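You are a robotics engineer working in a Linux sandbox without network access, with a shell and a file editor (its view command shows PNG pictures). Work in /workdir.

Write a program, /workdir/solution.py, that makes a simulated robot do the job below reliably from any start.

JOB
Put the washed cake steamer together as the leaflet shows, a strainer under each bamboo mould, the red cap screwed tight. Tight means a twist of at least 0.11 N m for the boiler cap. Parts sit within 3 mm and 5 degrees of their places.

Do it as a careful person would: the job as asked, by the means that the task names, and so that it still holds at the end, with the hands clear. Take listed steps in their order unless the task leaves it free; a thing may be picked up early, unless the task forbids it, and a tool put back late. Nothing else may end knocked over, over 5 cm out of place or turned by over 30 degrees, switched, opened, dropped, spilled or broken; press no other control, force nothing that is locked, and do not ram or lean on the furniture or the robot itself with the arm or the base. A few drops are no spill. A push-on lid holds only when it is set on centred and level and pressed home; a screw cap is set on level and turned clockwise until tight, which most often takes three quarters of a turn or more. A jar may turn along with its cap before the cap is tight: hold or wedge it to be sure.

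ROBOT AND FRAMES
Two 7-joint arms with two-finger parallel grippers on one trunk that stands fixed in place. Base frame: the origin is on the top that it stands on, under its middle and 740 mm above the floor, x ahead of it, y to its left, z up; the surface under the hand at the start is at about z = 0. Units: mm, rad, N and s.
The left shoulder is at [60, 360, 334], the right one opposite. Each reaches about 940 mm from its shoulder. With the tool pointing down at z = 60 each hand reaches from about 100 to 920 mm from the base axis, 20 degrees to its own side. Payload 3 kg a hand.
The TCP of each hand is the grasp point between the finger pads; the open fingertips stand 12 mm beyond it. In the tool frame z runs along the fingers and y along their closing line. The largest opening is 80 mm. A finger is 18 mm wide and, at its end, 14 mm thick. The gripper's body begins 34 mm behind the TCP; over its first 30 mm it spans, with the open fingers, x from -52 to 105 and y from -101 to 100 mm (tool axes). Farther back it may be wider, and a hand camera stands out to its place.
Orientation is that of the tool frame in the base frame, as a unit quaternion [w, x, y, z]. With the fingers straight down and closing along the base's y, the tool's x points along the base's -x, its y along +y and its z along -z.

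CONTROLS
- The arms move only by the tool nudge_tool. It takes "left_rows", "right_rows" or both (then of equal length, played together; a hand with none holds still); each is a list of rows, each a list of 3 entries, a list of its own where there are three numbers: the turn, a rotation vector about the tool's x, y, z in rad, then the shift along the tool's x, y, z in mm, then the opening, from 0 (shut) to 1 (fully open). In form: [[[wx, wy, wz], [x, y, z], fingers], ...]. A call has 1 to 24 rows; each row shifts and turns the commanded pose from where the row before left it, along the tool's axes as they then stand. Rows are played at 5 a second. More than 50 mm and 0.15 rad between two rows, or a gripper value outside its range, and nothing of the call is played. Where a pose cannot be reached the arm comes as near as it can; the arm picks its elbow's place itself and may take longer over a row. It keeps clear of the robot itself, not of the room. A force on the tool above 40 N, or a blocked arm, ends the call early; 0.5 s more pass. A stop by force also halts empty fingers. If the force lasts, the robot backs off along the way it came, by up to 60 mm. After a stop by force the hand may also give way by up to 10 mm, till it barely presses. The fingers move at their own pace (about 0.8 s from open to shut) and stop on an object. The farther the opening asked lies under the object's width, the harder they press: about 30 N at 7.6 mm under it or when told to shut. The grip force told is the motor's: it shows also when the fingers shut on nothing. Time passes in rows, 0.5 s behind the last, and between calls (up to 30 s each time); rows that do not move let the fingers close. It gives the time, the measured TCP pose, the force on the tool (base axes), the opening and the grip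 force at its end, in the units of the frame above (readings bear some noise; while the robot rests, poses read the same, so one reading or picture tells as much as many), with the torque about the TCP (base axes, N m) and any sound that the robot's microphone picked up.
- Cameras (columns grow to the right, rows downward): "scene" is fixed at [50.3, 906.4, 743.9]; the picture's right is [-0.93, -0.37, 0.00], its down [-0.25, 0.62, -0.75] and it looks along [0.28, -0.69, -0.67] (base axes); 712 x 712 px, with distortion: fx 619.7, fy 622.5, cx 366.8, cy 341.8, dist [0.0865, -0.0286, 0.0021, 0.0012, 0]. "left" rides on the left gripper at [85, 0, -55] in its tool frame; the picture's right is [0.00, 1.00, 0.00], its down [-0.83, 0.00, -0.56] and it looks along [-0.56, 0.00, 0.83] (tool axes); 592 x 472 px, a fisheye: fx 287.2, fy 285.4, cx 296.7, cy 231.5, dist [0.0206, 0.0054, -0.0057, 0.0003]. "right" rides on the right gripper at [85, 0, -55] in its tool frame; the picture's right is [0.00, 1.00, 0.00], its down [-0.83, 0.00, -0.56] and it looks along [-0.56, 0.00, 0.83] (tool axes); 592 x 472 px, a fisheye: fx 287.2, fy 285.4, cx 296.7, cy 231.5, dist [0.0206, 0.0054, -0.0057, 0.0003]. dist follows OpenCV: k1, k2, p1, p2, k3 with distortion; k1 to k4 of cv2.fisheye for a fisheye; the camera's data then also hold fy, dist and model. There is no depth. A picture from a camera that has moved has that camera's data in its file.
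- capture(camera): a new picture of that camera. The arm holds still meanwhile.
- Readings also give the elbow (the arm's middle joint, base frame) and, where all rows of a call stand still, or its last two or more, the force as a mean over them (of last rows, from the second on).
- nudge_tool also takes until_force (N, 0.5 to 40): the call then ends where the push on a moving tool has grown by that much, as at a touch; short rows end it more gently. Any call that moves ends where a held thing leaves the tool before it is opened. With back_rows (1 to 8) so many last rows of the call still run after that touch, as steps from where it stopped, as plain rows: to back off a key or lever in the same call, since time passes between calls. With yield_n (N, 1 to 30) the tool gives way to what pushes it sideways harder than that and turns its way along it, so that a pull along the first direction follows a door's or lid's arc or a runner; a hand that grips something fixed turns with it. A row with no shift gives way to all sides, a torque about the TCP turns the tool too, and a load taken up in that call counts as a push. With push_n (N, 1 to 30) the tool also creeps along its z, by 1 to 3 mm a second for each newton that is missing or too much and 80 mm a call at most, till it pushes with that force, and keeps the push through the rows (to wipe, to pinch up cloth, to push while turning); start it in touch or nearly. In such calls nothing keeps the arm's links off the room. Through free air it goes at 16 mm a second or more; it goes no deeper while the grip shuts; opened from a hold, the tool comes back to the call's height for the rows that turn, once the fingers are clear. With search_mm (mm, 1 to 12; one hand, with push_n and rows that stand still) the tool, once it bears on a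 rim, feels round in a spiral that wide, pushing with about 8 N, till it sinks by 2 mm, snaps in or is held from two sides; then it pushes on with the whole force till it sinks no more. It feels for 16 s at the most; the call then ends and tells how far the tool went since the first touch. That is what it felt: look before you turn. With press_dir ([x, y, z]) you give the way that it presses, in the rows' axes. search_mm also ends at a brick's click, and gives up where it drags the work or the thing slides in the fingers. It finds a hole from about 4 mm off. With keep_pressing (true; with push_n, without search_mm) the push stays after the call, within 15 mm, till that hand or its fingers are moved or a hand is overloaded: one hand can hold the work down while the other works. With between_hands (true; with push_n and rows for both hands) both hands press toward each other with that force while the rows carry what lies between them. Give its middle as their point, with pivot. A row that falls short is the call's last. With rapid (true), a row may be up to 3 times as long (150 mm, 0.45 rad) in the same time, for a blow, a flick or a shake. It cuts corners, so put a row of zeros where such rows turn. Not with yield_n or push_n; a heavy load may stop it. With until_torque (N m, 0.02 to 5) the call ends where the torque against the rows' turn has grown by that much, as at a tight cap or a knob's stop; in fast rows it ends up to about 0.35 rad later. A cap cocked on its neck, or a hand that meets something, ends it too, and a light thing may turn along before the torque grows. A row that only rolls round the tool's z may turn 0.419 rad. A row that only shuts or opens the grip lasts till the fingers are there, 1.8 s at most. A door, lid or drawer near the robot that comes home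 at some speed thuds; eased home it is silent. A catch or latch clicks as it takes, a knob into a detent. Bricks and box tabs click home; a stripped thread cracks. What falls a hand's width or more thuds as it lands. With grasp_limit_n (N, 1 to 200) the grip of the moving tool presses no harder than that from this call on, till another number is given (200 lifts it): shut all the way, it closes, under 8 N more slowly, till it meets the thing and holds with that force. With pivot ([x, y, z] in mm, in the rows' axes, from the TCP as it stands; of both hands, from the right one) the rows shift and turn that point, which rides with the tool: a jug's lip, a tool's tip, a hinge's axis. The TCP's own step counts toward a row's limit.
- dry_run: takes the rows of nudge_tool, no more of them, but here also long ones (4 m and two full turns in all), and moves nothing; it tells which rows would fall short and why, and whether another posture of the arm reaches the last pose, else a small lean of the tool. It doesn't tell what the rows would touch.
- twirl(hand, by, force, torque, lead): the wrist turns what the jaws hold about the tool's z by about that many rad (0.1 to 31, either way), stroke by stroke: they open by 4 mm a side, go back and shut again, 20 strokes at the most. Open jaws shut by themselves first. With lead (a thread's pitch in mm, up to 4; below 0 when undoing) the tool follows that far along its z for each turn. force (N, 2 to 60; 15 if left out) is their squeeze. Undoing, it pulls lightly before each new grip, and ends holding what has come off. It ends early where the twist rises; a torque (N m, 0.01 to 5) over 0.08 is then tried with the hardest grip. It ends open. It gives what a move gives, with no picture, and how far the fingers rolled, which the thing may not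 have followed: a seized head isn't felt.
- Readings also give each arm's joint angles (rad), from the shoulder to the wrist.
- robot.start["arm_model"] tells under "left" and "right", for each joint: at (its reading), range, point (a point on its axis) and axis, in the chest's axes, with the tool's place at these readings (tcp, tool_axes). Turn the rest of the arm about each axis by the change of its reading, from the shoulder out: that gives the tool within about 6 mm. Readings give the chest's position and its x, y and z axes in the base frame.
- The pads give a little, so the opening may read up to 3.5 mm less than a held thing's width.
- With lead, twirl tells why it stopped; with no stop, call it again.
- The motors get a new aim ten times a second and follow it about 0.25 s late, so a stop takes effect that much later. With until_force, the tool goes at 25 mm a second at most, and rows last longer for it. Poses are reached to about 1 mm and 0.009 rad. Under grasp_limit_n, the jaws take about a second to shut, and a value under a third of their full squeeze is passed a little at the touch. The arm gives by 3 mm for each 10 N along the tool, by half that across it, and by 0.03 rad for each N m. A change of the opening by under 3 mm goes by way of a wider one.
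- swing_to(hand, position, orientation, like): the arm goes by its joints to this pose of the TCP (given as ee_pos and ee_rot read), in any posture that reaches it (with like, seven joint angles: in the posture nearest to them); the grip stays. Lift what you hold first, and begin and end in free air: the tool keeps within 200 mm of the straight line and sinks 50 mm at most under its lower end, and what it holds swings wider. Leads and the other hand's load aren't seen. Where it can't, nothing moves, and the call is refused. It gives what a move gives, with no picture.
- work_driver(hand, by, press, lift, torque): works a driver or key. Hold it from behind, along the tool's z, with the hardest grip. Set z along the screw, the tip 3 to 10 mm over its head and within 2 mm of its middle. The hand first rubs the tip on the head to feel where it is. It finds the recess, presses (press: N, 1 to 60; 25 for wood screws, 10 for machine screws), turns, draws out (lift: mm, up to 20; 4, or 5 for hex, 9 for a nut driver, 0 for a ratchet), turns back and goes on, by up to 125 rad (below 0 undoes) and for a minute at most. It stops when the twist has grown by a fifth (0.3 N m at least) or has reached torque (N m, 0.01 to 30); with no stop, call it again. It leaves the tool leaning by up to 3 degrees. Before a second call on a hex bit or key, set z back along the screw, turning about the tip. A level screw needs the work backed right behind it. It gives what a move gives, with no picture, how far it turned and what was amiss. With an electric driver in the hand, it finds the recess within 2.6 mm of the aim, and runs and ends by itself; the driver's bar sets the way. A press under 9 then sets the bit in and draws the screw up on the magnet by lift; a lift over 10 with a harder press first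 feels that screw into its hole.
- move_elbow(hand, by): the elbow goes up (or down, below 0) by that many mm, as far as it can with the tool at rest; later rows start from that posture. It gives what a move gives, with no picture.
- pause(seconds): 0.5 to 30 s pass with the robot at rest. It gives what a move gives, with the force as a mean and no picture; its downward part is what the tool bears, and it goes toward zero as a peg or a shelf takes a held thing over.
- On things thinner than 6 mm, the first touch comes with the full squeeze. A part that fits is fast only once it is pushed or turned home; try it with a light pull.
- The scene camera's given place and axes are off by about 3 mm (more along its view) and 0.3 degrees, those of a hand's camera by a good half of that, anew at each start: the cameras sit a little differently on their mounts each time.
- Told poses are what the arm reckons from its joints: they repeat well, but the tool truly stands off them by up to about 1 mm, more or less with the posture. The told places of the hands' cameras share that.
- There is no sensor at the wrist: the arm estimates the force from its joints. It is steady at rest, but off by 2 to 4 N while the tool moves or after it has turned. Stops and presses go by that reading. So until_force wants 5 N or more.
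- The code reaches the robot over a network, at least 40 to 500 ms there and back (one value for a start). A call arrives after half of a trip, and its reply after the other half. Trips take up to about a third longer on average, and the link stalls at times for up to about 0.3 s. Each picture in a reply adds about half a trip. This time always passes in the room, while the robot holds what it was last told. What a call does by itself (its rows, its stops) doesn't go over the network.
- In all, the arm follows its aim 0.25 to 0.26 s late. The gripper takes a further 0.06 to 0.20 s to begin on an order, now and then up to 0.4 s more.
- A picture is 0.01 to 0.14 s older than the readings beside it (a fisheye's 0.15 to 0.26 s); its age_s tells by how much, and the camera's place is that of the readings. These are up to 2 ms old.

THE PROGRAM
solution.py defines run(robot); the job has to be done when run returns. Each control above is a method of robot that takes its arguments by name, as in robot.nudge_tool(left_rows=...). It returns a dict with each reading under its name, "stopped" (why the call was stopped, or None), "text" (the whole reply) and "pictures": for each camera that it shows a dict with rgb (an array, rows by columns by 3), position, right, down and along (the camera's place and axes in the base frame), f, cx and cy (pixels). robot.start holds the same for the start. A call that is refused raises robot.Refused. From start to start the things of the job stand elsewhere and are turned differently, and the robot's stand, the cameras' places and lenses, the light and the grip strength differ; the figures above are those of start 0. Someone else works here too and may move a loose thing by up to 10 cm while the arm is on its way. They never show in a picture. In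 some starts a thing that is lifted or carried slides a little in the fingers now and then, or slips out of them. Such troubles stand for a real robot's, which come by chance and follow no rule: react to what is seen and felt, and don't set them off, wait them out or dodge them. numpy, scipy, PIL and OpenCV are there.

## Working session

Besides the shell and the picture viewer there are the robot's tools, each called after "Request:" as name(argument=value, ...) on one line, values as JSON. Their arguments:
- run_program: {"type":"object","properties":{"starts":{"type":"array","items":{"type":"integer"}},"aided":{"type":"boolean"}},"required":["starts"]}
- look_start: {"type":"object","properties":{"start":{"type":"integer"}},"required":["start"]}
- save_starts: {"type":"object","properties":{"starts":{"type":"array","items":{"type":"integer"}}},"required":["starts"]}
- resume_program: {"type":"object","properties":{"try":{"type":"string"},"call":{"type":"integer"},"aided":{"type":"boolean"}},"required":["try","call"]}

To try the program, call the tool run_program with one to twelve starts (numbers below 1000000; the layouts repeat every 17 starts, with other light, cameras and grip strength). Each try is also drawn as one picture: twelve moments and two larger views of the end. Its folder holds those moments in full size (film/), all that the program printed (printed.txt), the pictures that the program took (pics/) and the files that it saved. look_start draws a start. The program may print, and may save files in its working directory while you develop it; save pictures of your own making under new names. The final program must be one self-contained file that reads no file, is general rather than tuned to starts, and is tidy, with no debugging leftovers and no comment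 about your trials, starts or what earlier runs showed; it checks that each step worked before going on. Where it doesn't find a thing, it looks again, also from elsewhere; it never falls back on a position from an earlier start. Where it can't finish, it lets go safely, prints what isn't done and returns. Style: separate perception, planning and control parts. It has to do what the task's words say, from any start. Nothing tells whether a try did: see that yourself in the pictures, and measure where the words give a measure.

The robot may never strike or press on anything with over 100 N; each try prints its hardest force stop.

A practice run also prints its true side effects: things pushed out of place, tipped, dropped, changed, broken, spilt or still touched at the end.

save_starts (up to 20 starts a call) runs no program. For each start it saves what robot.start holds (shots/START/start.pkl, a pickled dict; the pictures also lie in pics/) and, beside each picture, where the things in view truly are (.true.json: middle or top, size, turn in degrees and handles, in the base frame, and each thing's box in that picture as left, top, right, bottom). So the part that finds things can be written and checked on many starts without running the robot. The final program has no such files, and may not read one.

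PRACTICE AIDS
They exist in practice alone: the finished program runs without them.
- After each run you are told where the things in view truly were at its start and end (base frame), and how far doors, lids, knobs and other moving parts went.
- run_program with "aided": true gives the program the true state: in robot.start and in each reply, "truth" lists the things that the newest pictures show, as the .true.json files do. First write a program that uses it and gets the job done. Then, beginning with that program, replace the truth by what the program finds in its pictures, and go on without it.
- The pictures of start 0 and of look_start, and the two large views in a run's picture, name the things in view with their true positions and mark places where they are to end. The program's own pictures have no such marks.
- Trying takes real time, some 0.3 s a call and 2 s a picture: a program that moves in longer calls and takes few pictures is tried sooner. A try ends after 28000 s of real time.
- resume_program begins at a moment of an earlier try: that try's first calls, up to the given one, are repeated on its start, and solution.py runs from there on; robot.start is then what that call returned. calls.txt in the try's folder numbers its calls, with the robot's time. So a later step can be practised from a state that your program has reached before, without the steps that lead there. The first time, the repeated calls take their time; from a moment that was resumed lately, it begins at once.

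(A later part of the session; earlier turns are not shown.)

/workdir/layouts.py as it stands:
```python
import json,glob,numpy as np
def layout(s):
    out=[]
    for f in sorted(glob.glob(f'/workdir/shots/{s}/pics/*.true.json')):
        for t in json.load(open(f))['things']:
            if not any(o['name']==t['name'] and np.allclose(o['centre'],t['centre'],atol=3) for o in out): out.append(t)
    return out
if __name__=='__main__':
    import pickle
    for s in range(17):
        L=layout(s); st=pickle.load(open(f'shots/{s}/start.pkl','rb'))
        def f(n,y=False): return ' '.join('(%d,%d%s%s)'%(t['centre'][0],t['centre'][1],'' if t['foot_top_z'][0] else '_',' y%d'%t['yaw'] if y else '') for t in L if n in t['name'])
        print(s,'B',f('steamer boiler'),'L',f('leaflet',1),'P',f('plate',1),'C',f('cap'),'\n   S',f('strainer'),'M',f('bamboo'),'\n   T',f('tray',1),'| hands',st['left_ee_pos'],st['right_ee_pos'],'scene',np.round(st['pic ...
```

```bash
cd /workdir; cat src/30_hand.py
```

```text
# ======================================================================================
# Control: one arm
# ======================================================================================

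class Trouble(Exception):
    """A step did not work out; the job goes on from what is seen next."""


class Hand:
    """Moves one arm and keeps its latest readings."""

    def __init__(self, robot, side):
        self.robot, self.side = robot, side
        self.arm = Arm(side, robot.start["arm_model"][side], np.array(robot.start["chest position"]))
        self.load, self.grasp = None, None      # what it holds, and the tool's pose in that thing's frame
        self.stance = None                      # how that thing is to stand when it is let go
        self.way_out = []                       # the poses that lead back to free air, the last one first
        self.read(robot.start)
        self.aim, self.opening = self.pose, FULL_OPENING

    def read(self, reply):
        w, x, y, z = reply[self.side + "_ee_rot"]
        self.pose = pose(reply[self.side + "_ee_pos"], Rotation.from_quat([x, y, z, w]).as_matrix())
        self.posture = self.arm.from_reading(reply[self.side + "_joint angles"])
        self.width = reply[self.side + "_width"]
        self.stopped = reply["stopped"]
        if self.load is not None:
            self.load.pose = self.pose @ invert(self.grasp)

    def stands_in(self, posture):
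        """Whether the tool and the elbow are where they are in that posture."""
        here, there = self.arm.frames(np.array([self.posture, posture]))
        distance, angle = separation(here[8], there[8])
        return distance < 5 and angle < 0.03 and separation(here[4], there[4])[0] < 35

    def has_lost_load(self):
        return self.load is not None and self.width < span(self.load.kind, self.grasp) - 8

    def check_hold(self):
        if self.has_lost_load():
            raise Trouble(f"the {self.load.kind.name} has left the fingers")

    def rows_through(self, poses):
        changes = (invert(a) @ b for a, b in zip([self.aim, *poses], poses))
        return [[Rotation.from_matrix(change[:3, :3]).as_rotvec().tolist(), change[:3, 3].tolist(),
                 min(self.opening / FULL_OPENING, 1.0)] for change in changes]

    def nudge(self, rows, **options):
        self.read(self.robot.nudge_tool(**{self.side + "_rows": rows}, **options))

    def reaches(self, corners):
        """Asks the robot whether the arm gets straight through these poses."""
        poses = [step for a, b in zip([self.aim, *corners], corners) for step in between(a, b, 4)]
        return "fall short" not in self.robot.dry_run(**{self.side + "_rows": self.rows_through(poses)})["text"]

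    def move(self, target, step=15.0, until_force=None):
        """Straight to a pose. With until_force it tells whether it touched something on the way."""
        distance, angle = separation(self.aim, target)
        start, way = self.aim[:3, 3], unit(target[:3, 3] - self.aim[:3, 3])
        poses = between(self.aim, target, int(max(distance / step, angle / 0.08)) + 1)
        for first in range(0, len(poses), 24):
            self.nudge(self.rows_through(poses[first:first + 24]), **({"until_force": until_force} if until_force else {}))
            self.aim = poses[first:first + 24][-1]
            touched = bool(until_force and self.stopped and "as was asked" in self.stopped)
            short = not touched and (self.stopped or separation(self.pose, self.aim)[0] > 5)
            if touched:
                self.aim = pose(start + way * ((self.pose[:3, 3] - start) @ way), self.aim[:3, :3])
            elif short:
                self.aim = self.pose
            self.check_hold()
            if short:
                raise Trouble(f"the {self.side} arm fell short: {self.stopped or 'out of reach'}")
            if touched:
                return True
        return False

    def enter(self, target, step=15.0, until_force=None):
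        """Moves among the things, and notes the way back."""
        self.way_out.append(self.aim)
        return self.move(target, step, until_force)

    def back_out(self, step=15.0, legs=9):
        for _ in range(min(legs, len(self.way_out))):
            self.move(self.way_out[-1], step)
            self.way_out.pop()

    def feel_in(self):
        """Feels for the seat under the held thing, and pushes it home."""
        self.nudge(self.rows_through([self.aim] * 3), push_n=10, search_mm=4, press_dir=(-self.pose[2, :3]).tolist())
        self.aim = self.pose
        self.check_hold()

    def swing(self, posture):
        target = self.arm.tool_pose(posture)
        x, y, z, w = Rotation.from_matrix(target[:3, :3]).as_quat()
        self.read(self.robot.swing_to(hand=self.side, position=target[:3, 3].tolist(), orientation=[w, x, y, z],
                                      like=self.arm.to_reading(posture).tolist()))
        self.aim = self.pose if self.stopped else target
        self.check_hold()
        if self.stopped:
            raise Trouble(f"the {self.side} arm was stopped: {self.stopped}")

    def set_fingers(self, opening):
        self.load = None
        if abs(opening - self.opening) > 3:
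            self.opening = opening
            self.nudge(self.rows_through([self.aim]))
            if self.stopped:
                self.aim = self.pose

    def grip(self, thing, grip):
        """Shuts the fingers on a thing, which turns it square to them."""
        self.set_fingers(0.0)
        if abs(self.width - span(thing.kind, grip.grasp) + 1) > 3:
            raise Trouble(f"the fingers shut to {self.width:.0f} mm, which is no {thing.kind.name}")
        at = invert(self.pose) @ thing.pose
        axis = unit(at[:3, 2] * ((0, 1, 0) if is_endwise(grip.grasp) else (1, 0, 1)))
        self.load, self.stance = thing, grip.stance
        self.grasp = invert(pose(rotation=turn(np.cross(at[:3, 2], axis))) @ at)

    def let_go(self):
        self.set_fingers(opening_for(self.load.kind, self.grasp))

    def twirl(self, angle, torque):
        """Screws what stands between the fingers. Gives how far they rolled and whether the twist stopped them."""
        reply = self.robot.twirl(hand=self.side, by=angle, force=25, torque=torque, lead=THREAD_PITCH * np.sign(angle))
        self.read(reply)
        self.aim, self.opening = self.pose, self.width
        return reply["fingers rolled"], "rose to the torque" in reply["text"]

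    def shot(self, picture=None):
        picture = picture or self.robot.capture(camera=self.side)["pictures"][self.side]
        return Shot(self.side, picture, self.pose, self.width, [] if self.load is None else solids_of(self.load))
```

```bash
cd /workdir; cat src/35_job.py
```

```text
# ======================================================================================
# Control: the job
# ======================================================================================

TIGHT = 0.22            # N m, twice what the cap needs
MOST_TROUBLES = 25
MOST_SETBACKS = 6       # troubles in a row with no thing fitted between them


@dataclass(eq=False)
class Step:
    kind: Kind
    support: "Step" = None      # the step whose thing this one's goes on
    nozzle: np.ndarray = None
    thing: Thing = None


def misfit(thing, seat):
    """Why a thing does not sit on its seat; None if it does. Once it is down and level, the seat centres it."""
    offset = thing.pose[:3, 3] - seat[:3, 3]
    aside, tilt = (6, 1.8) if thing.kind is PLATE else (4.5, 4.5)
    if offset[2] > 2.7 or np.hypot(*offset[:2]) > aside or np.degrees(lean(thing.pose)) > tilt:
        return (f"the {thing.kind.name} sits {offset[2]:.0f} mm high, {np.hypot(*offset[:2]):.0f} mm aside "
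                f"and leans by {np.degrees(lean(thing.pose)):.0f} degrees")
    return None


class Job:
    def __init__(self, robot):
        self.robot = robot
        self.hands = {side: Hand(robot, side) for side in OTHER}
        arms = {side: hand.arm for side, hand in self.hands.items()}
        pictures = robot.start["pictures"]
        self.scene = Scene(np.array(pictures["scene"]["position"], float), [arm.shoulder for arm in arms.values()])
        self.sight, self.planner = Sight(self.scene), Planner(self.scene, arms)
        resting = bulk(arms["right"], self.planner.rest["right"])
        standing = np.vstack([resting, *(bulk(hand.arm, hand.posture) for hand in self.hands.values())])
        self.scene.walls = [wall_beyond(RIGHT, resting), wall_beyond(AHEAD, standing)]
        self.first_shots = [hand.shot(pictures[side]) for side, hand in self.hands.items()]
        self.cap, self.plate = Step(CAP), Step(PLATE)
        strainers = [Step(STRAINER, self.plate, nozzle) for nozzle in NOZZLES]
        self.steps = [self.cap, self.plate, *strainers, *(Step(MOULD, step, step.nozzle) for step in strainers)]
        self.cap_tight = False
        self.unreached = []         # arms and postures that did not work for a grip
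        self.lost = None            # the thing that last went missing, as it was last known
        self.plate_spots = []       # where the plate was taken from

    # ---- getting about

    @property
    def postures(self):
        return {side: hand.posture for side, hand in self.hands.items()}

    def travel(self, hand, goal):
        """Swings an arm to a posture through free air. False if there is no way."""
        hand.back_out()
        margins = TRAVEL
        for _ in range(5):
            if hand.stands_in(goal):
                return True
            load, grasp = (hand.load, hand.grasp) if hand.load else (None, None)
            space = self.planner.space(hand.side, hand.width, margins, load, grasp, self.hands[OTHER[hand.side]].posture)
            level = load and lean(load.pose) < 0.3
            way = find_way(space, hand.posture, goal, self.planner.rng, grasp[2, :3] if level else None,
                           0.35 if level and load.kind is PLATE else 0.7)
            if way is None:
                return False
            try:
                for posture in way:
                    hand.swing(posture)
                    if not hand.stands_in(posture):
                        break
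                else:
                    return True
            except self.robot.Refused:
                margins = replace(margins, robot=margins.robot + 20)
        return False

    def rest(self, hand):
        if not self.travel(hand, self.planner.rest[hand.side]):
            raise Trouble(f"the {hand.side} arm finds no way to rest")

    def go(self, side, posture):
        """Brings one arm to a posture, with the other one at rest."""
        self.rest(self.hands[OTHER[side]])
        return self.travel(self.hands[side], posture)

    # ---- looking

    def look(self, hand):
        """A new view from a hand, which also shows how its load now sits in the fingers."""
        view = self.sight.view(hand.shot())
        if hand.load:
            hand.grasp = self.sight.in_hand(view, hand.load.kind, hand.grasp)
            hand.load.pose = hand.pose @ invert(hand.grasp)
        return view

    def shots_over(self, point, height, **choices):
        """One shot from above a point, or none if no camera gets there."""
        for side, posture in self.planner.lookouts(point, height, self.postures, **choices)[:4]:
            if self.go(side, posture):
                return [self.hands[side].shot()]
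        return []

    def views_over(self, point, height, **choices):
        return [self.sight.view(shot) for shot in self.shots_over(point, height, **choices)]

    def survey(self):
        """Looks over the whole table, row by row till the furniture is known."""
        scene, shots, overview = self.scene, list(self.first_shots), self.robot.start["pictures"]["scene"]
        for hand in self.hands.values():
            hand.move(shifted(hand.pose, 70 * UP * (hand.pose[2, 3] < 450)))
        for x, yaws in ((310, [np.pi / 2, -np.pi / 2]), (390, [0]), (230, [0])):
            for y in (560, 340, 120, -100, -300):
                shots += self.shots_over([x, y], 360, sides=["left" if y > 0 else "right"], yaws=yaws)
            for side in self.hands:
                self.sight.calibrate(side, [shot for shot in shots if shot.side == side][:5])
            views = [self.sight.view(shot) for shot in shots]
            self.sight.survey(views, View(overview, told_place(overview)))
            if scene.leaflet is not None and len(scene.trays) == 2:
                break
        if scene.leaflet is None:
            raise Trouble("the boiler and the leaflet are not both to be seen")
        if scene.walls[0][1, 3] < -560:
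            views += self.views_over([310, scene.walls[0][1, 3] + 210], 360)
        self.sight.take_stock(views, TABLE[0], (scene.leaflet[0, 3] + 120, TABLE[1, 1]))
        scene.surveyed = True

    def search(self):
        """Looks for missing things, first where one was last seen and then farther and farther from there."""
        scene, views, known = self.scene, [], list(self.scene.things)
        around = scene.boiler[:2, 3] if self.lost is None else self.lost.middle[:2]
        grid = list(itertools.product((140, 300, 460), np.arange(scene.walls[0][1, 3] + 150, 650, 190)))
        grid.sort(key=lambda point: np.linalg.norm(point - around))
        for number, point in enumerate([around, around + (60, 0), *grid]):
            if not any(scene.missing(kind) for kind in COUNTS):
                break
            scene.disturbed |= self.lost is not None and number > 1
            height = scene.ground(np.append(point, 0)) + 270
            seen = self.views_over(point, height) or self.views_over(np.clip(point, (200, -500), (430, 600)), 360)
            if seen:
                views = views[-3:] + seen
                self.check_seats(seen)
                self.sight.take_stock(views, seen[0].position[:2] - 260, seen[0].position[:2] + 260)
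        for thing in scene.loose(MOULD):
            if thing not in known and thing.quarters == 1 and self.lost:
                thing.pose = foot_toward(thing, self.lost.middle - 100 * self.lost.pose[:3, 2])

    def check_seats(self, views):
        """Enters the missing things that have come down on a free seat."""
        for step in self.steps:
            if step.thing is None and (step.support is None or step.support.thing) and self.scene.missing(step.kind):
                thing = self.sight.find_on_seat(views, step.kind, self.seat(step))
                if thing and not misfit(thing, self.seat(step)):
                    thing.fitted, step.thing = True, thing

    def lose(self, thing):
        self.scene.things.remove(thing)
        self.lost = thing
        for step in self.steps:
            if step.thing is thing:
                step.thing = None

    def feel_way(self, hand, target, step=15.0):
        """Moves among the things. A touch shows that the loose ones nearby are not where they were thought to be."""
        if hand.enter(target, step, until_force=10):
            distance = {thing: np.linalg.norm((thing.middle - hand.pose[:3, 3])[:2]) for thing in self.scene.things}
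            for thing in sorted(distance, key=distance.get, reverse=True):
                if distance[thing] < 230 and not thing.fitted and thing is not hand.load:
                    self.lose(thing)
            self.unreached.append((hand.side, hand.posture))
            raise Trouble(f"the {hand.side} hand has met something in its way")

    def expect(self, views, thing, play=None):
        """Measures a thing that should be about as it was last known."""
        quarters = thing.quarters
        if not self.sight.locate(views, thing, play):
            self.scene.disturbed |= self.scene.on_boiler(thing.middle) or quarters > 0
            self.lose(thing)
            raise Trouble(f"the {thing.kind.name} is no longer where it was")
        if thing.quarters != quarters:
            raise Trouble(f"the {thing.kind.name} is the other way up than it seemed")

    def measure_boiler(self, **choices):
        """Looks at the boiler from two opposite sides, so that the camera's errors cancel. Gives the views."""
        plate = self.plate.thing
        for first in (np.pi / 2, 0, np.pi / 4):
            views = [view for yaw in (first, first - np.pi)
                     for view in self.views_over(self.scene.boiler[:3, 3], 310, yaws=[yaw], **choices)]
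            if views and (plate and self.sight.locate_plate(views, plate) or self.sight.locate_boiler(views)):
                return views
        raise Trouble("the boiler is not to be seen")

    # ---- picking and placing

    def seat(self, step):
        """Where a step's thing belongs, by what is known."""
        if step.nozzle is None:
            return self.scene.boiler @ pose(CAP_SEAT if step.kind is CAP else PLATE_SEAT)
        return pose(carry(self.plate.thing.pose, [*step.nozzle[:2], NOZZLE_FOOT])[0])

    def take(self, thing, seat):
        """Grips a thing so that it can be set on that seat, and lifts it. Gives the hand; None if there is no grip."""
        for _ in range(7):
            way, planned = self.planner.pick(thing, seat, self.postures, self.unreached), thing.pose
            if way is None:
                return None
            hand, width = self.hands[way.side], opening_for(thing.kind, way.grip.grasp)
            hand.back_out()
            hand.set_fingers(width)
            if not self.go(way.side, way.posture):
                self.unreached.append((way.side, way.posture))
                continue
            views = [self.look(hand)]
            self.expect(views, thing)
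            self.sight.take_stock(views, thing.middle[:2] - 150, thing.middle[:2] + 150)
            moved = (thing.pose - planned)[:3, 3]
            _, above, down = shifted(way.poses, moved)
            if np.linalg.norm(moved) > 15:
                continue
            if not self.planner.can_follow(way.side, hand.posture, [above, down], width, thing) or not hand.reaches([above, down]):
                self.unreached += [(way.side, way.posture)] * int(np.linalg.norm(moved) < 1.5)
                continue
            rise, planned = (above - down)[:3, 3], thing.pose
            top = max(solid.centre[2] + solid.extent[2] for solid in solids_of(thing))
            self.feel_way(hand, above)
            self.feel_way(hand, shifted(down, rise * min((top + 24 - down[2, 3]) / rise[2], 1)))
            self.expect([self.look(hand)], thing)
            moved = (thing.pose - planned)[:3, 3]
            if np.linalg.norm(moved) > 4:
                continue
            self.feel_way(hand, shifted(down, moved), 4)
            hand.way_out.pop()
            hand.grip(thing, way.grip)
            hand.back_out(10)
            return hand
        raise Trouble(f"the hand does not get to the {thing.kind.name}")

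    def bring(self, hand, seats):
        """Carries the load to where its way down to one of some seats begins.

        Gives that seat, the load's pose on it and the height of the way down.
        """
        self.look(hand)
        for seat in seats:
            for way in self.planner.place(hand.side, hand.load, hand.grasp, seat, hand.posture, hand.stance)[:12:3]:
                on_seat = invert(seat) @ way.poses[2] @ invert(hand.grasp)
                if self.go(hand.side, way.posture):
                    return seat, on_seat, way.poses[1, 2, 3] - way.poses[2, 2, 3]
        raise Trouble(f"no way to bring the {hand.load.kind.name} to its place")

    def release(self, hand):
        """Lets go, draws the hand back and gives two views of what it has left."""
        hand.let_go()
        hand.move(shifted(hand.aim, (hand.way_out.pop()[2, 3] - hand.aim[2, 3]) * UP))
        views = [self.look(hand)]
        hand.back_out()
        return views + [self.look(hand)]

    def set_down(self, hand, spots):
        """Stands the load on one of some free spots."""
        thing = hand.load
        spot, on_spot, height = self.bring(hand, spots)
        self.look(hand)
        hand.enter(shifted(spot @ on_spot @ hand.grasp, height * UP))
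        hand.enter(shifted(spot @ on_spot @ hand.grasp, -4 * UP), 3, until_force=6)
        views = self.release(hand)
        thing.pose = settled(thing, spot[2, 3])
        self.expect(views, thing, spread(5, 0.8, 0.02, 0.08))

    def spots_for(self, thing, away_from=None):
        return self.plate_spots[:1] if thing.kind is PLATE else list(self.planner.free_spots(thing, away_from))

    def put_aside(self, thing, away_from=None):
        """Moves a thing to a free spot, a quarter turn nearer to upright if it has fallen. False if it cannot be gripped."""
        for spot in self.spots_for(thing, away_from):
            hand = self.take(thing, spot)
            if hand:
                self.set_down(hand, [spot])
                return True
        return False

    def fit_on(self, hand, step):
        """Sets the load on its seat, aiming by what the hand's camera shows of both, and checks how it sits."""
        thing, views = hand.load, []
        thing.tumbled = False
        seat, on_seat, height = self.bring(hand, [self.seat(step)])

        def over_seat(rise):
            """The tool's pose that holds the load over the seat, after another look at both."""
            nonlocal seat
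            views.append(self.look(hand))
            if step.kind is not PLATE:
                seat = self.sight.locate_seat(views[-3:], thing, seat, step.support and step.support.thing)
                if seat is None:
                    raise Trouble(f"the seat for the {thing.kind.name} is not where it was")
            return shifted(seat @ on_seat @ hand.grasp, rise * UP)

        hand.enter(over_seat(height))
        hand.enter(over_seat(thing.kind.overlap + 10), 4, until_force=10)
        for last_try in (False, False, True):
            hand.move(over_seat(thing.kind.overlap + 4), 4, until_force=10)
            hand.move(shifted(seat @ on_seat @ hand.grasp, -5 * UP), 2.5, until_force=6)
            if thing.pose[2, 3] - seat[2, 3] < (5 if step.kind is PLATE else 3):
                break
            if last_try:
                hand.feel_in()
            else:
                hand.move(shifted(hand.aim, (seat[2, 3] + thing.kind.overlap + 10 - thing.pose[2, 3]) * UP), 4)
        self.expect(self.release(hand), thing, spread(1.5, 2.5, 0.03, 0.02))
        fault = misfit(thing, seat)
        if fault:
            raise Trouble(fault)
        thing.fitted, step.thing = True, thing
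        self.unreached = []

    def screw(self):
        """Turns the cap till it is tight, and checks that it has gone down its thread. A cocked one is undone again."""
        cap = self.cap.thing
        way, planned = self.planner.screwing(cap, self.postures), cap.pose
        if way is None:
            raise Trouble("no hand gets to the cap to screw it")
        hand = self.hands[way.side]
        hand.back_out()
        hand.set_fingers(opening_for(CAP))
        if not self.go(way.side, way.posture):
            raise Trouble("no hand gets to the cap to screw it")
        self.expect([self.look(hand)], cap)
        hand.enter(shifted(way.poses[1], (cap.pose - planned)[:3, 3]))
        self.expect([self.look(hand)], cap)
        self.feel_way(hand, shifted(way.poses[2], (cap.pose - planned)[:3, 3]), 4)
        turned_by, tight = 0.0, False
        while not tight and turned_by < 45:
            rolled, stopped = hand.twirl(6.0, TIGHT)
            turned_by, tight = turned_by + max(rolled, 0.5), stopped and rolled < 0.15
        cocked = tight and turned_by < 5 and cap.pose[2, 3] > CAP_SEAT[2] - 3
        if cocked:
            hand.twirl(-turned_by - 2, 1.0)
        cap.pose = pose([*cap.pose[:2, 3], hand.pose[2, 3] - CAP.grip])
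        hand.set_fingers(opening_for(CAP))
        hand.move(shifted(hand.aim, (hand.way_out[-1][2, 3] - hand.aim[2, 3]) * UP))
        hand.way_out = []
        self.expect([self.look(hand)], cap, spread(1.5, 2, 0.03))
        if cocked:
            cap.fitted, self.cap.thing = False, None
        if cocked or not tight or cap.pose[2, 3] > CAP_SEAT[2] - 3:
            raise Trouble("the cap has not screwed down tight")
        self.cap_tight = True

    def do(self, step):
        """Fits one thing, or first does what stands in the way of that."""
        scene = self.scene
        things = sorted(scene.loose(step.kind), key=lambda thing: (not scene.on_boiler(thing.middle), -thing.quarters, -thing.pose[0, 3]))
        if not things:
            raise Trouble(f"no {step.kind.name} is to be found")
        for thing in things:
            if thing.quarters or (thing.kind is PLATE and scene.on_boiler(thing.middle)):
                if self.put_aside(thing):
                    return
                continue
            if thing.kind is PLATE:
                way = self.planner.pick(thing, self.seat(step), self.postures, self.unreached)
                self.measure_boiler(sides=[way.side] if way else list(OTHER))
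                self.plate_spots.append(settled(thing, scene.ground(thing.middle)))
            hand = self.take(thing, self.seat(step))
            if hand:
                return self.fit_on(hand, step)
        for thing in things:
            for seat in self.spots_for(thing)[:1] if thing.quarters else [self.seat(step)]:
                other = self.planner.hindrance(thing, seat, self.postures)
                if other and self.put_aside(other, thing):
                    return
        self.unreached = []
        raise Trouble(f"no way to grip the {step.kind.name}")

    # ---- the whole

    def free_hands(self):
        """Brings the hands into free air, and sets down what they hold."""
        for hand in self.hands.values():
            if hand.has_lost_load():
                self.lose(hand.load)
                self.scene.disturbed, hand.load = True, None
            if hand.load is None and hand.way_out:
                hand.set_fingers(np.clip(hand.width + 12, 50, FULL_OPENING))
            hand.back_out()
            if hand.load:
                self.set_down(hand, self.spots_for(hand.load))

    def recover(self):
        """Frees the hands, makes sure of the boiler if the trouble was there, and finds what has gone missing."""
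        at_boiler = any(self.scene.on_boiler(hand.pose[:3, 3]) and hand.way_out for hand in self.hands.values())
        self.free_hands()
        if self.scene.surveyed:
            if at_boiler:
                self.measure_boiler()
            self.search()

    def inspect(self):
        """Looks at the finished steamer, and takes back the steps whose things do not sit right."""
        views = self.measure_boiler()
        for step in self.steps:
            if step.kind is MOULD:
                self.expect(views, step.thing, spread(2, 2, 0.03))
                fault = misfit(step.thing, self.seat(step))
                if fault:
                    step.thing.fitted, step.thing = False, None
                    raise Trouble(fault)

    def work(self):
        if not self.scene.surveyed:
            self.survey()
            self.search()
        for step in self.steps:
            for _ in range(8):
                if step.thing is None:
                    self.do(step)
            if step.thing is None:
                raise Trouble(f"the way to the {step.kind.name} does not come clear")
            if not self.cap_tight:
                self.screw()
        self.inspect()

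    def attempt(self, *actions):
        """Carries out some actions, and tells whether they all went well."""
        try:
            for action in actions:
                action()
            return True
        except (Trouble, self.robot.Refused) as trouble:
            print("Trouble:", trouble)
            return False

    def put_down_anywhere(self):
        """The last resort: lowers what a hand still holds till it touches, and leaves it there."""
        for hand in self.hands.values():
            if hand.load:
                hand.enter(shifted(hand.aim, -hand.load.pose[2, 3] * UP), 4, until_force=6)
                hand.let_go()

    def undone(self):
        return ([step.kind.name + " not fitted" for step in self.steps if step.thing is None]
                + ["cap not tight"] * (not self.cap_tight))

    def run(self):
        done, history = self.attempt(self.work), []
        while not done and len(history) < MOST_TROUBLES:
            history.append(len(self.undone()))
            if len(history) > MOST_SETBACKS and min(history[-MOST_SETBACKS:]) >= history[-MOST_SETBACKS - 1]:
                break
            done = self.attempt(self.recover, self.work)
        if not self.attempt(self.free_hands):
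            self.attempt(self.put_down_anywhere)
        for hand in self.hands.values():
            self.attempt(lambda: self.rest(hand))
        print("The steamer is put together." if done else "Not done: " + ", ".join(self.undone() or ["the last check"]))


def run(robot):
    Job(robot).run()
```

```bash
cd /workdir; cat src/16_sight.py src/15_map.py
```

```text
# ======================================================================================
# Perception: keeping the scene up to date
# ======================================================================================

TABLE = np.array([(-90.0, -860.0), (880.0, 720.0)])     # the corners of what is surveyed
FOUND, STILL_THERE = 0.52, 0.4      # the scores of a thing that is new, and of one where it is expected


@dataclass
class Shot:
    """A hand camera's picture, with the state of the hand."""
    side: str
    picture: dict
    tool: np.ndarray
    width: float
    load: list


@dataclass
class Camera:
    """What is learnt about a hand's camera."""
    told: np.ndarray        # its pose in the tool frame, as told and as it truly is
    true: np.ndarray
    gain: np.ndarray        # takes out its colour cast


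def spins(degrees, at=np.eye(4)):
    return [pose(rotation=turn_z(angle)) @ at for angle in np.radians(degrees)]


def stances(kind, fallen):
    """Sets of poses in which a thing can rest on the origin, leaving open which end is which."""
    if kind is PLATE:
        return [spins(range(0, 180, 4))]
    return [[pose()], spins(range(0, 180, 10), tipped(kind, np.pi / 2))][:1 + fallen]


def nearest_views(views, point, count=2):
    return sorted((view for view in views if view.sees(point[None])[0]),
                  key=lambda view: np.linalg.norm(view.position - point))[:count]


def fit_thing(views, kind, starts, play, hiders=(), frame=None):
    """Fits a thing. A round one keeps the spin of the first start, whichever way its holes are turned."""
    turns = spins(range(0, 60, 10) if kind is STRAINER else [0])
    play = np.append(play[:5], max(play[5], 0.05)) if kind is STRAINER else play
    match = fit(views, SHAPES[kind], [start @ spin for start in starts for spin in turns], play, hiders, frame)
    if kind is not PLATE:
        match.pose = pose(match.pose[:3, 3], starts[0][:3, :3] @ aligned(match.pose[:3, 2] @ starts[0][:3, :3]))
    return match


def right_way_round(views, thing, play, hiders):
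    """The pose of a cap or strainer, turned end for end if a view shows that it has been taken the wrong way round."""
    for view in reversed(views):
        facing = Thing(thing.kind, foot_toward(thing, 2 * thing.middle - view.position))
        if top_shows(thing.kind, carry(invert(facing.pose), view.position)[0]):
            match = fit_thing([view], thing.kind, [facing.pose], play, hiders)
            if match.in_view > 0.6:
                mouth = judge([view], lambda eye: ring(CAP_BORE, CAP.height), match.pose).edges
                return end_for_end(facing) if (mouth > 0.2 if thing.kind is CAP else match.colours < 0.3) else facing.pose
    return thing.pose


class Sight:
    def __init__(self, scene):
        self.scene = scene
        self.cameras = {}

    def view(self, shot):
        camera = self.cameras[shot.side]
        tool = mean_pose([shot.tool, told_place(shot.picture) @ invert(camera.told)])
        return View(shot.picture, tool @ camera.true, camera.gain, tool, shot.width, shot.load)

    def calibrate(self, side, shots):
        """Learns a hand camera's true place from the wide open fingers, and its colour cast from all that is pale."""
        told = mean_pose([invert(shot.tool) @ told_place(shot.picture) for shot in shots])
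        views = [View(shot.picture, told) for shot in shots]
        starts = [pose(offset) for offset in itertools.product((0, -4, 4), repeat=3)]
        pads = fit(views, pads_shape, starts, spread(1.5, 1.5), tries=400)
        logs = np.vstack([view.logs()[::4, ::4].reshape(-1, 3) for view in views])
        casts = logs - logs.mean(1, keepdims=True)
        pale = (np.linalg.norm(casts, axis=1) < 0.25) & (logs.mean(1) > 4.6) & (logs.max(1) < 5.5)
        true = shifted(told, -pads.pose[:3, 3] * (pads.score > FOUND))
        self.cameras[side] = Camera(told, true, np.exp(-np.median(casts[pale], 0)))

    def hiders(self, *without):
        """The solids that may stand before what is looked at."""
        scene = self.scene
        feet = [Solid(pose(shoulder * [1, 1, 0]), radius, 0, height)
                for shoulder in scene.shoulders for radius, height in ((68, shoulder[2]), (95, 14))]
        boiler = [] if scene.boiler is None else [Solid(scene.boiler, BOILER_HALF - 4, 0, BOILER_RIM - 4)]
        return feet + boiler + scene.fixtures() + scene.thing_solids(*without)

    # ---- the furniture

    def survey(self, views, overview):
        """Finds the walls, the boiler, the leaflet and the trays, as far as the views show them."""
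        scene, top = self.scene, TopView(views, *TABLE)
        right = TopView(views, (150, TABLE[0, 1]), (600, -420)).wall(RIGHT)
        right = scene.walls[0] if right is None else right
        front = TopView(views, (620, right[1, 3] + 30), (TABLE[1, 0], right[1, 3] + 260)).wall(AHEAD)
        scene.walls = [right, scene.walls[1] if front is None else front]
        scene.boiler = scene.leaflet = None
        boiler = fit(views, open_boiler_shape, top.proposals(boiler_shape, spins(range(0, 360, 4)), 3, 10), spread(2, spin=0.02))
        if boiler.score < FOUND:
            return
        scene.boiler = pose(boiler.pose[:3, 3] * [1, 1, 0], boiler.pose[:3, :3])
        ahead = TopView(views, (boiler.pose[0, 3] + 160, TABLE[0, 1]), TABLE[1])
        starts = [shifted(start, (0, aside, 0)) for aside in (0, -150, 150)
                  for start in ahead.proposals(leaflet_shape, spins(range(-21, 22, 3)), 6, 30)]
        leaflet = fit([*views, overview], leaflet_shape, starts, spread((4, 40), spin=0.02), self.hiders(), tries=2000)
        if leaflet.score < 0.62:
            return
        scene.leaflet = leaflet.pose
        trays = [fit(views, tray_shape, [start], spread(2, spin=0.02), self.hiders())
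                 for start in top.proposals(tray_shape, spins(range(-90, 90, 3)), 4, 100)]
        trays = [tray for tray in trays if not scene.on_boiler(tray.pose[:3, 3]) and tray.score > FOUND]
        scene.trays = [pose(tray.pose[:3, 3] * [1, 1, 0], tray.pose[:3, :3]) for tray in trays[:2]]

    def locate_boiler(self, views):
        """Measures the boiler near its last place, or else wherever it is now. Tells whether it has."""
        scene, play = self.scene, spread(2.5, 0.7, spin=0.015)
        hiders = scene.thing_solids()
        match = fit(views, boiler_shape, [scene.boiler], play, hiders, tries=2000)
        if match.score < 0.55:
            top = TopView(views, scene.boiler[:2, 3] - 300, scene.boiler[:2, 3] + 300)
            starts = top.proposals(boiler_shape, spins(range(-40, 41, 4), pose(rotation=scene.boiler[:3, :3])), 3, 10)
            match = fit(views, boiler_shape, [match.pose, *starts], spread(2, spin=0.02), hiders)
        if match.score > 0.45:
            singles = [fit([view], boiler_shape, [match.pose], play / 2, hiders) for view in views]
            at = mean_pose([each.pose for each in singles if each.score > match.score - 0.1] or [match.pose])
            scene.move_boiler(pose(at[:3, 3] * [1, 1, 0], at[:3, :3]))
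        return match.score > 0.45

    # ---- the loose things

    def take_stock(self, views, low, high):
        """Enters what stands between two corners and is not yet known. One too many of a kind has been moved."""
        scene, top = self.scene, TopView(views, low, high)
        for kind in COUNTS:
            if not scene.missing(kind) and not scene.loose(kind):
                continue
            fallen = scene.disturbed and scene.missing(kind) > 0
            matches = [match for poses in stances(kind, fallen) for match in self.strangers(views, top, kind, poses, fallen)]
            for match in sorted(matches, key=lambda match: -match.score):
                thing = Thing(kind, match.pose, tumbled=fallen and kind in (CAP, STRAINER))
                if self.is_vacant(thing) and (scene.missing(kind) or self.forget_absent(views, thing)):
                    scene.things.append(thing)

    def strangers(self, views, top, kind, poses, fallen):
        """Good matches for a kind of thing, in one of some stances, at vacant places."""
        scene, hiders = self.scene, self.hiders()
        play = spread(2.5, 2.5, 0.06, 0.08) if fallen else spread(2, 1, 0.015, 0.05)
        for level in (2, BOILER_RIM + 2)[:1 + fallen]:
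            for start in top.proposals(SHAPES[kind], [shifted(at, level * UP) for at in poses], 2 if kind is PLATE else 30, 12):
                ground = scene.ground(start[:3, 3])
                thing = Thing(kind, shifted(start, (ground - level) * UP))
                if abs(ground - level) < 10 and self.is_vacant(thing):
                    near = nearest_views(views, thing.middle)
                    match = fit_thing(near, kind, [thing.pose], play, hiders)
                    if fallen and kind in (CAP, STRAINER) and match.edges > STILL_THERE:
                        thing.pose = right_way_round(near[::-1], Thing(kind, match.pose), play / 2, hiders)
                        match = fit_thing(near, kind, [thing.pose], play / 2, hiders)
                    if match.score > FOUND and match.in_view > (0.35 if kind is MOULD else 0.55):
                        yield match

    def is_vacant(self, thing):
        """Whether nothing that is known stands in a thing's place."""
        solids = self.hiders() + self.scene.boiler_solids()
        return min(solid.distance(thing.middle[None])[0] for solid in solids) > min(thing.kind.radius - 3, thing.kind.height / 2 - 4)

    def forget_absent(self, views, newcomer):
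        """Forgets the nearest loose thing like a newcomer that the views do not show at its place. Tells whether there was one."""
        for thing in sorted(self.scene.loose(newcomer.kind), key=lambda thing: np.linalg.norm(thing.middle - newcomer.middle)):
            if np.linalg.norm(thing.middle - newcomer.middle) < 220 and not self.locate(nearest_views(views, thing.middle), thing):
                self.scene.things.remove(thing)
                return True
        return False

    def locate(self, views, thing, play=None, least=STILL_THERE):
        """Measures a thing near its last place. Tells whether it is still there."""
        if play is None:
            tilt = 0.02 if thing.kind is PLATE or lean(thing.pose) > 0.05 else 0.004
            play = spread(2.2, 0.8, tilt, 0.03 * (thing.kind is PLATE or thing.quarters == 1))
        hiders = self.hiders(thing)
        start = right_way_round(views, thing, play, hiders) if thing.tumbled else thing.pose
        match = fit_thing(views, thing.kind, [start], play, hiders)
        if match.score > least:
            thing.pose = match.pose
        return match.score > least

    def find_on_seat(self, views, kind, seat):
        """Enters and gives a thing that is found on or just over a seat, where none is known; None if there is none."""
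        thing = Thing(kind, shifted(seat, 3 * UP))
        if any(np.linalg.norm(other.middle - thing.middle) < 20 for other in self.scene.things if other.kind is kind):
            return None
        if not self.locate(views, thing, spread(2, 3, 0.06, 0.02), 0.6):
            return None
        self.scene.things.append(thing)
        return thing

    def locate_plate(self, views, plate):
        """Measures the fitted plate, and with it the boiler. Tells whether it has."""
        seen = Thing(PLATE, plate.pose)
        match = fit_thing(views, PLATE, [seen.pose], spread(2.5, 0.8, 0.004, 0.015), self.scene.thing_solids(plate))
        if match.score > STILL_THERE:
            seen.pose = match.pose
            self.scene.move_boiler(settled(seen, 0) @ invert(settled(plate, 0)) @ self.scene.boiler)
        return match.score > STILL_THERE

    def in_hand(self, view, kind, grasp):
        """The tool's pose in the frame of the thing that it holds, which may have slid down in the fingers."""
        at = view.tool @ invert(grasp)
        across = view.tool[:3, 1]
        ahead = unit(np.cross(across, UP))
        frame = pose(view.tool[:3, 3], np.column_stack([ahead, across, np.cross(ahead, across)]))
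        view.load, spin = [], 0.03 * (kind is PLATE)
        kept = fit_thing([view], kind, [at], spread((1, 0.5), 0.8, (0.008, 0.012), spin), frame=frame)
        slides = [shifted(at, -way * UP) for way in np.arange(2, min(kind.height, 32), 6)]
        slid = fit_thing([view], kind, slides, spread((2.5, 0.5), 2, (0.015, 0.07), 4 * spin), frame=frame)
        match = slid if slid.edges > kept.edges + 0.04 else kept
        at = match.pose if match.score > STILL_THERE else at
        view.load = solids_of(Thing(kind, at))
        return invert(at) @ view.tool

    def locate_seat(self, views, thing, guess, support):
        """The seat for a held thing, measured on the neck, nozzle or strainer that it goes over; None if that is not there."""
        kind, hiders = thing.kind, self.scene.thing_solids(thing, support)
        if kind is MOULD:
            match, rise = fit_thing(views, STRAINER, [guess], spread(2.5, 0.7, 0.01), hiders), 0
        else:
            shape, rise = (neck_shape, CAP_SEAT[2]) if kind is CAP else (nozzle_shape, NOZZLE_FOOT)
            match = fit(views, shape, [shifted(guess, -rise * UP)], spread(3, 0.7), hiders, tries=2000)
        return pose(match.pose[:3, 3] + rise * UP, guess[:3, :3]) if match.score > STILL_THERE else None


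# ======================================================================================
# Perception: searching the table
# ======================================================================================

class TopView:
    """What some views show of level planes over a part of the table: x along the columns, y along the rows."""

    CELL, MARGIN = 2.0, 150

    def __init__(self, views, low, high):
        self.views, self.layers = views, {}
        self.grid = np.dstack(np.meshgrid(*(np.arange(a, b, self.CELL) for a, b in zip(low, high))))

    def layer(self, z):
        """The edges' directions and the tints, from the views that see each cell best."""
        if z not in self.layers:
            points = np.dstack([self.grid, np.full(self.grid.shape[:2], z)])
            total, weights = np.zeros((6, *points.shape[:2]), np.float32), 0.01
            for view in self.views:
                pixels = np.array([view.project(row) for row in points], np.float32)
                height = abs(view.position[2] - z)
                steepness = height / np.hypot(np.linalg.norm(self.grid - view.position[:2], axis=2), height)
                weight = cv2.erode(sample(view.open_pixels, pixels, cv2.INTER_NEAREST), np.ones((3, 3)))
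                weight = np.float32(weight * (steepness ** 3 * 350 / height) ** 2)
                total[:2] += weight * np.moveaxis(Image(sample(view.rgb, pixels), view.gain).directions, 2, 0)
                total[2:] += weight * np.moveaxis(sample(view.tints, pixels), 2, 0)
                weights = weights + weight
            self.layers[z] = total / weights
        return self.layers[z]

    def agreement(self, shape, at):
        """For each cell how well the views show the level parts of a shape that has been shifted there."""
        rows = shape(carry(invert(at), 2000 * UP)[0])
        rows = rows[(rows[:, 6] != SPOT) & (np.abs(rows[:, 3:6] @ at[2, :3]) < 0.6)]
        points, tangents, looks = carry(at, rows[:, :3]), unit(rows[:, 3:6] @ at[:2, :3].T), rows[:, 6].astype(int)
        cells, levels = np.round(points[:, :2] / self.CELL).astype(int), 6 * np.round(points[:, 2] / 6)
        height, width = self.grid.shape[:2]
        total, count = np.zeros((height + 2 * self.MARGIN, width + 2 * self.MARGIN), np.float32), 0
        for z in np.unique(levels):
            chosen = np.flatnonzero(levels == z)
            if len(chosen) < 0.08 * len(rows):
                continue
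            layer = self.layer(z)
            for (column, row), (x, y), look in zip(self.MARGIN - cells[chosen], tangents[chosen], looks[chosen]):
                seen = float(y * y - x * x) * layer[0] - float(2 * x * y) * layer[1] if look == EDGE else layer[1 + look]
                total[row:row + height, column:column + width] += seen
            count += len(chosen)
        return total[self.MARGIN:-self.MARGIN, self.MARGIN:-self.MARGIN] / max(count, 1)

    def proposals(self, shape, poses, count, apart):
        """The likeliest places for a shape in any of some poses over the origin, as poses."""
        best, which = np.full(self.grid.shape[:2], -1.0), np.zeros(self.grid.shape[:2], int)
        for number, at in enumerate(poses):
            score = self.agreement(shape, at)
            which[score > best] = number
            best = np.maximum(best, score)
        rows, columns = np.nonzero((best == ndimage.maximum_filter(best, int(2 * apart / self.CELL) + 1)) & (best > 0.1))
        order = np.argsort(-best[rows, columns])[:count]
        return [shifted(poses[which[cell]], np.append(self.grid[cell], 0)) for cell in zip(rows[order], columns[order])]

    def wall(self, direction):
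        """The frame of the green wall that crosses the map, facing against a direction along x or y; None if none is seen."""
        along_wall = int(abs(direction[1]))
        profile = np.percentile(self.layer(0)[-1], 60, axis=along_wall)
        inside = (self.grid @ direction[:2]).mean(along_wall)[ndimage.minimum_filter(profile, 15) > 0.4]
        return wall_at(direction, inside.min() - 7 * self.CELL) if len(inside) else None
```

```bash
cd /workdir; cat fake.py dev/truthsight.py; cat t_right.py; cat ed.py build.py
```

```text
"""A kinematic stand-in for the robot, to test planning and the control flow."""
import build,pickle,sys,time,numpy as np
from layouts import layout
import os
S=build.load(['/workdir/dev/truthsight.py']+['/workdir/dev/drop.py']*('DROP' in os.environ)); globals().update({k:v for k,v in S.__dict__.items() if not k.startswith('__')})
KINDS={"boiler cap":CAP,"nozzle plate":PLATE,"steam strainer":STRAINER,"bamboo mould":MOULD}
EXTRA={0:[(54,96)],2:[(113,232)]}
class Fake:
    class Refused(Exception): pass
    def __init__(s,n,drops=0.0,seed=0):
        s.start=st=pickle.load(open(f'shots/{n}/start.pkl','rb')); s.rng=np.random.default_rng(seed); s.drops=drops
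        s.arms={h:Arm(h,st['arm_model'][h],np.array(st['chest position'])) for h in OTHER}
        s.q={h:s.arms[h].from_reading(st[h+'_joint angles']) for h in OTHER}; s.w={h:80.0 for h in OTHER}
        s.aim={h:s.arms[h].tool_pose(s.q[h]) for h in OTHER}
        s.held={h:None for h in OTHER}; s.calls=s.pics=s.turned=0; s.things=[]; s.trays=[]
        for t in layout(n):
            c,y=t['centre'],np.radians(t['yaw'])
            if 'steamer boiler' in t['name']: s.boiler=pose([c[0],c[1],0],turn_z(y))
            elif 'leaflet' in t['name']: s.leaflet=pose([c[0],c[1],0],turn_z(y+np.pi/2))@pose([-96.5,0,0])
            elif 'tray' in t['name']: s.trays.append(pose([c[0],c[1],0],turn_z(y+np.pi/2)))
            elif t['name'] in KINDS: s.things.append(Thing(KINDS[t['name']],pose([*c[:2],t['foot_top_z'][0]],turn_z(y))))
        by=s.boiler[1,3]; s.walls=[pose([0,by-560,0],turn_z(-np.pi/2)),pose([797,0,0])]
        if len(s.trays)<2: s.trays.append(pose([350,by+320,0]))
        more=list(EXTRA.get(n,[]))+[(470,by+150)]
        while sum(t.kind is STRAINER for t in s.things)<4: s.things.append(Thing(STRAINER,pose([*more.pop(0),0])))
        s.scene=Scene(np.array(st['pictures']['scene']['position']),[],s.boiler,s.leaflet,s.trays,s.walls,s.things,True)
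        st.update(s.reply())
        for p in st['pictures'].values(): p['fake']=s
    def reply(s,stopped=None,**more):
        r=dict(stopped=stopped,text=stopped or '',**more); s.calls+=1
        for h in OTHER:
            T=s.arms[h].tool_pose(s.q[h]); x,y,z,w=Rotation.from_matrix(T[:3,:3]).as_quat()
            r.update({h+'_ee_pos':T[:3,3],h+'_ee_rot':[w,x,y,z],h+'_joint angles':s.arms[h].to_reading(s.q[h]),h+'_width':s.w[h]})
            if s.held[h]: s.held[h][0].pose=T@s.held[h][1]
        return r
    def swing_to(s,hand,position,orientation,like):
        if s.held[hand] and s.held[hand][0].kind is not PLATE and s.rng.random()<s.drops:
            t=s.held[hand][0]; at=t.middle; s.held[hand]=None; s.w[hand]=0; q=s.rng.integers(1,2+(t.kind is not MOULD))
            for _ in range(200):
                p=at+s.rng.normal(0,45,3); t.pose=pose([p[0],p[1],s.scene.ground(p)],turn_z(s.rng.uniform(0,6.3)))@tipped(t.kind,q*np.pi/2)
                ends=np.array([t.pose[:3,3]+t.pose[:3,2]*k*t.kind.height for k in (0.2,0.5,0.8)])
                feet=[Solid(pose([60,y,0]),75,0,300) for y in (-360,360)]
                if not s.scene.on_boiler(p) and min(o.distance(ends).min() for o in solids_in(s.scene,t)+feet)>t.kind.radius: break
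            print('    drop',t.kind.name,np.round(t.middle),q); s.drops/=3
            return s.reply('the thing left')
        s.q[hand]=s.arms[hand].from_reading(like); s.aim[hand]=s.arms[hand].tool_pose(s.q[hand]); return s.reply()
    def dry_run(s,**kw): return dict(text='every row is in reach')
    def floor(s,t):
        if s.scene.on_boiler(t.middle): return {CAP:109,PLATE:86.5}.get(t.kind,99.5)
        return s.scene.ground(t.middle)
    def nudge_tool(s,until_force=None,**kw):
        h='left' if 'left_rows' in kw else 'right'; rows=kw[h+'_rows']; assert 1<=len(rows)<=24
        for r in rows:
            assert np.linalg.norm(r[1])<=50 and np.linalg.norm(r[0])<=0.15 and 0<=r[2]<=1,r
            s.aim[h]=s.aim[h]@pose(r[1],turn(r[0])); s.q[h]=s.arms[h].track(s.q[h],[s.aim[h]]*2)[0][-1]; T=s.arms[h].tool_pose(s.q[h])
            if r[2]>0.1:
                if s.held[h]:
                    t=s.held[h][0]
                    if lean(t.pose)>0.05: print('    let go',t.kind.name,'at lean %.0f'%np.degrees(lean(t.pose)),'tool lean %.0f'%(180-np.degrees(lean(T))))
                    t.pose=settled(t,s.floor(t))
                s.held[h]=None; s.w[h]=r[2]*80
            elif not s.held[h]:
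                near=[t for t in s.things if solids_of(t)[-5 if t.kind is PLATE else 0].distance(T[None,:3,3])[0]<4]
                s.w[h]=span(near[0].kind,invert(near[0].pose)@T)-1 if near else 0
                if near:
                    at=invert(T)@near[0].pose; s.held[h]=(near[0],pose(rotation=turn(np.cross(at[:3,2],unit(at[:3,2]*([0,1,0] if is_endwise(invert(at)) else [1,0,1])))))@at)
            s.reply(); s.calls-=1
            if until_force and s.held[h]:
                t=s.held[h][0]; low=t.middle[2]-(tipped(t.kind,lean(t.pose))@[0,0,t.kind.height/2,1])[2]
                if low<s.floor(t)+1.2: s.aim[h]=T; return s.reply('the force on the tool changed by as much as was asked')
        return s.reply()
    def twirl(s,hand,by,**kw):
        r=min(by,max(14-s.turned,0.03)); s.turned+=r
        s.aim[hand]=shifted(s.aim[hand],-r/2*UP); s.q[hand]=s.arms[hand].track(s.q[hand],[s.aim[hand]]*2)[0][-1]
        cap=[t for t in s.things if t.kind is CAP][0]; cap.pose=shifted(cap.pose,-r/2*UP)
        return s.reply('the twist at the wrist rose to the torque asked for' if r<by else None,**{'fingers rolled':r})
    def capture(s,camera):
        s.pics+=1; return dict(pictures={camera:dict(fake=s)})
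if __name__=='__main__':
    for n in map(int,sys.argv[2:]):
        f=Fake(n%17,float(sys.argv[1]),n); t0=time.time(); job=Job(f); job.run()
        print(n,'done',[int(st.thing is not None) for st in job.steps],'calls',f.calls,'pics',f.pics,'%.0fs'%(time.time()-t0),flush=True)


# ---------------------------------------------------------------- stand-in for perception with the kinematic fake
class Sight:
    def __init__(self, scene): self.scene = scene
    def view(self, shot):
        class V: pass
        v = V(); v.fake = shot.picture["fake"]; v.position = carry(shot.tool, HAND_CAMERA)[0]; v.tool = shot.tool; return v
    def calibrate(self, *a): pass
    def survey(self, views, o):
        sc, f = self.scene, views[0].fake
        sc.boiler, sc.leaflet, sc.trays, sc.walls = f.boiler, f.leaflet, f.trays, f.walls
    def take_stock(self, views, low, high):
        for t in views[0].fake.things:
            if self.scene.missing(t.kind) and (t.middle[:2] > low).all() and (t.middle[:2] < high).all() and not any(np.linalg.norm(o.middle - t.middle) < 15 for o in self.scene.things):
                self.scene.things.append(Thing(t.kind, t.pose.copy()))
    def locate(self, views, thing, play=None):
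        for t in views[0].fake.things:
            if t.kind is thing.kind and np.linalg.norm(t.middle - thing.middle) < 9 and t.quarters == thing.quarters:
                axis = t.pose[:3, 2] * np.sign(t.pose[:3, 2] @ thing.pose[:3, 2]); thing.pose = pose(t.middle - axis * t.kind.height / 2, thing.pose[:3, :3] @ aligned(axis @ thing.pose[:3, :3])) if t.kind is not PLATE else t.pose.copy(); return True
        return False
    def find_on_seat(self, *a): return None
    def locate_plate(self, *a): return True
    def locate_boiler(self, *a): return True
    def in_hand(self, view, kind, grasp): return grasp
    def locate_seat(self, views, thing, guess, support): return guess
View = told_place = lambda *a: None
import sys; argv=sys.argv; sys.argv=['x']
from fake import *
np.set_printoptions(precision=1,suppress=True,linewidth=200)
def setup(n,kind,q,seed):
    f=Fake(n%17); j=Job(f); rng=np.random.default_rng(seed); sc=j.scene
    sc.boiler,sc.leaflet,sc.trays,sc.walls,sc.surveyed=f.boiler,f.leaflet,f.trays,f.walls,True
    if kind is not CAP:
        for t in f.things:
            if t.kind is PLATE: t.pose=f.boiler@pose(PLATE_SEAT)
            if t.kind is CAP: t.pose=f.boiler@pose(CAP_SEAT)
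    if kind is MOULD: f.things[:]=[t for t in f.things if t.kind is not STRAINER]
    t=[t for t in f.things if t.kind is kind][seed%COUNTS[kind]]; at=t.middle
    feet=[Solid(pose([60,y,0]),75,0,300) for y in (-360,360)]
    for _ in range(2000):
        p=at+rng.random()*(f.boiler[:3,3]-at)+rng.normal(0,45,3); t.pose=pose([p[0],p[1],f.scene.ground(p)],turn_z(rng.uniform(0,6.3)))@tipped(kind,q*np.pi/2)
        ends=np.array([t.pose[:3,3]+t.pose[:3,2]*k*kind.height for k in (0.2,0.5,0.8)])
        if not f.scene.on_boiler(p) and min(o.distance(ends).min() for o in solids_in(f.scene,t)+feet)>kind.radius: break
    sc.things=[Thing(o.kind,o.pose.copy(),f.scene.on_boiler(o.middle)) for o in f.things]
    for s,h in j.hands.items():
        f.q[s]=j.planner.rest[s]; f.aim[s]=h.arm.tool_pose(f.q[s]); h.read(f.reply()); h.aim=h.pose
    mine=sc.things[f.things.index(t)]
    return f,j,t,mine
if __name__=='__main__':
    kind={'c':CAP,'s':STRAINER,'m':MOULD}[argv[1]]; q=int(argv[2]); ok=0
    seeds=range(int(argv[3]),int(argv[4]))
    for n in seeds:
        f,j,t,mine=setup(n,kind,q,n); t0=time.time(); at=mine.middle
        gap=min(o.distance(at[None])[0] for o in solids_in(j.scene,mine) if o.half[-1]>8)
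        try:
            for _ in range(5):
                if not (t.quarters and j.put_aside(mine)): break
            r='OK' if not t.quarters else 'no grip q%d'%t.quarters
        except Trouble as e: r=str(e)
        ok+=r=='OK'
        print(n,at,'dir %.0f'%np.degrees(np.arctan2(*mine.pose[1::-1,2])),'gap %.0f'%gap,r,'%.0fs'%(time.time()-t0),flush=True)
    print(ok,'of',len(seeds))
def sub(f,a,b):
    f='/workdir/src/'+f; s=open(f).read(); assert s.count(a)==1,(f,a,s.count(a)); open(f,'w').write(s.replace(a,b))
def cut(f,a,b,new):
    """replace from the start of a up to the start of b"""
    f='/workdir/src/'+f; s=open(f).read(); assert s.count(a)==1,(f,a,s.count(a)); i=s.index(a); j=s.index(b,i+1) if b else len(s); open(f,'w').write(s[:i]+new+s[j:])
import sys,glob,os
def source(extra=()):
    return ''.join(open(f).read() for f in sorted(glob.glob('/workdir/src/[0-9]*.py'))+list(extra))
def load(extra=()):
    import types
    m=types.ModuleType('sol'); sys.modules['sol']=m
    open('/tmp/sol_dev.py','w').write(source(extra))
    exec(compile(source(extra),'/tmp/sol_dev.py','exec'),m.__dict__); return m
if __name__=='__main__':
    open('/workdir/solution.py','w').write(source(['/workdir/dev/'+e+'.py' for e in sys.argv[1:]]))
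```

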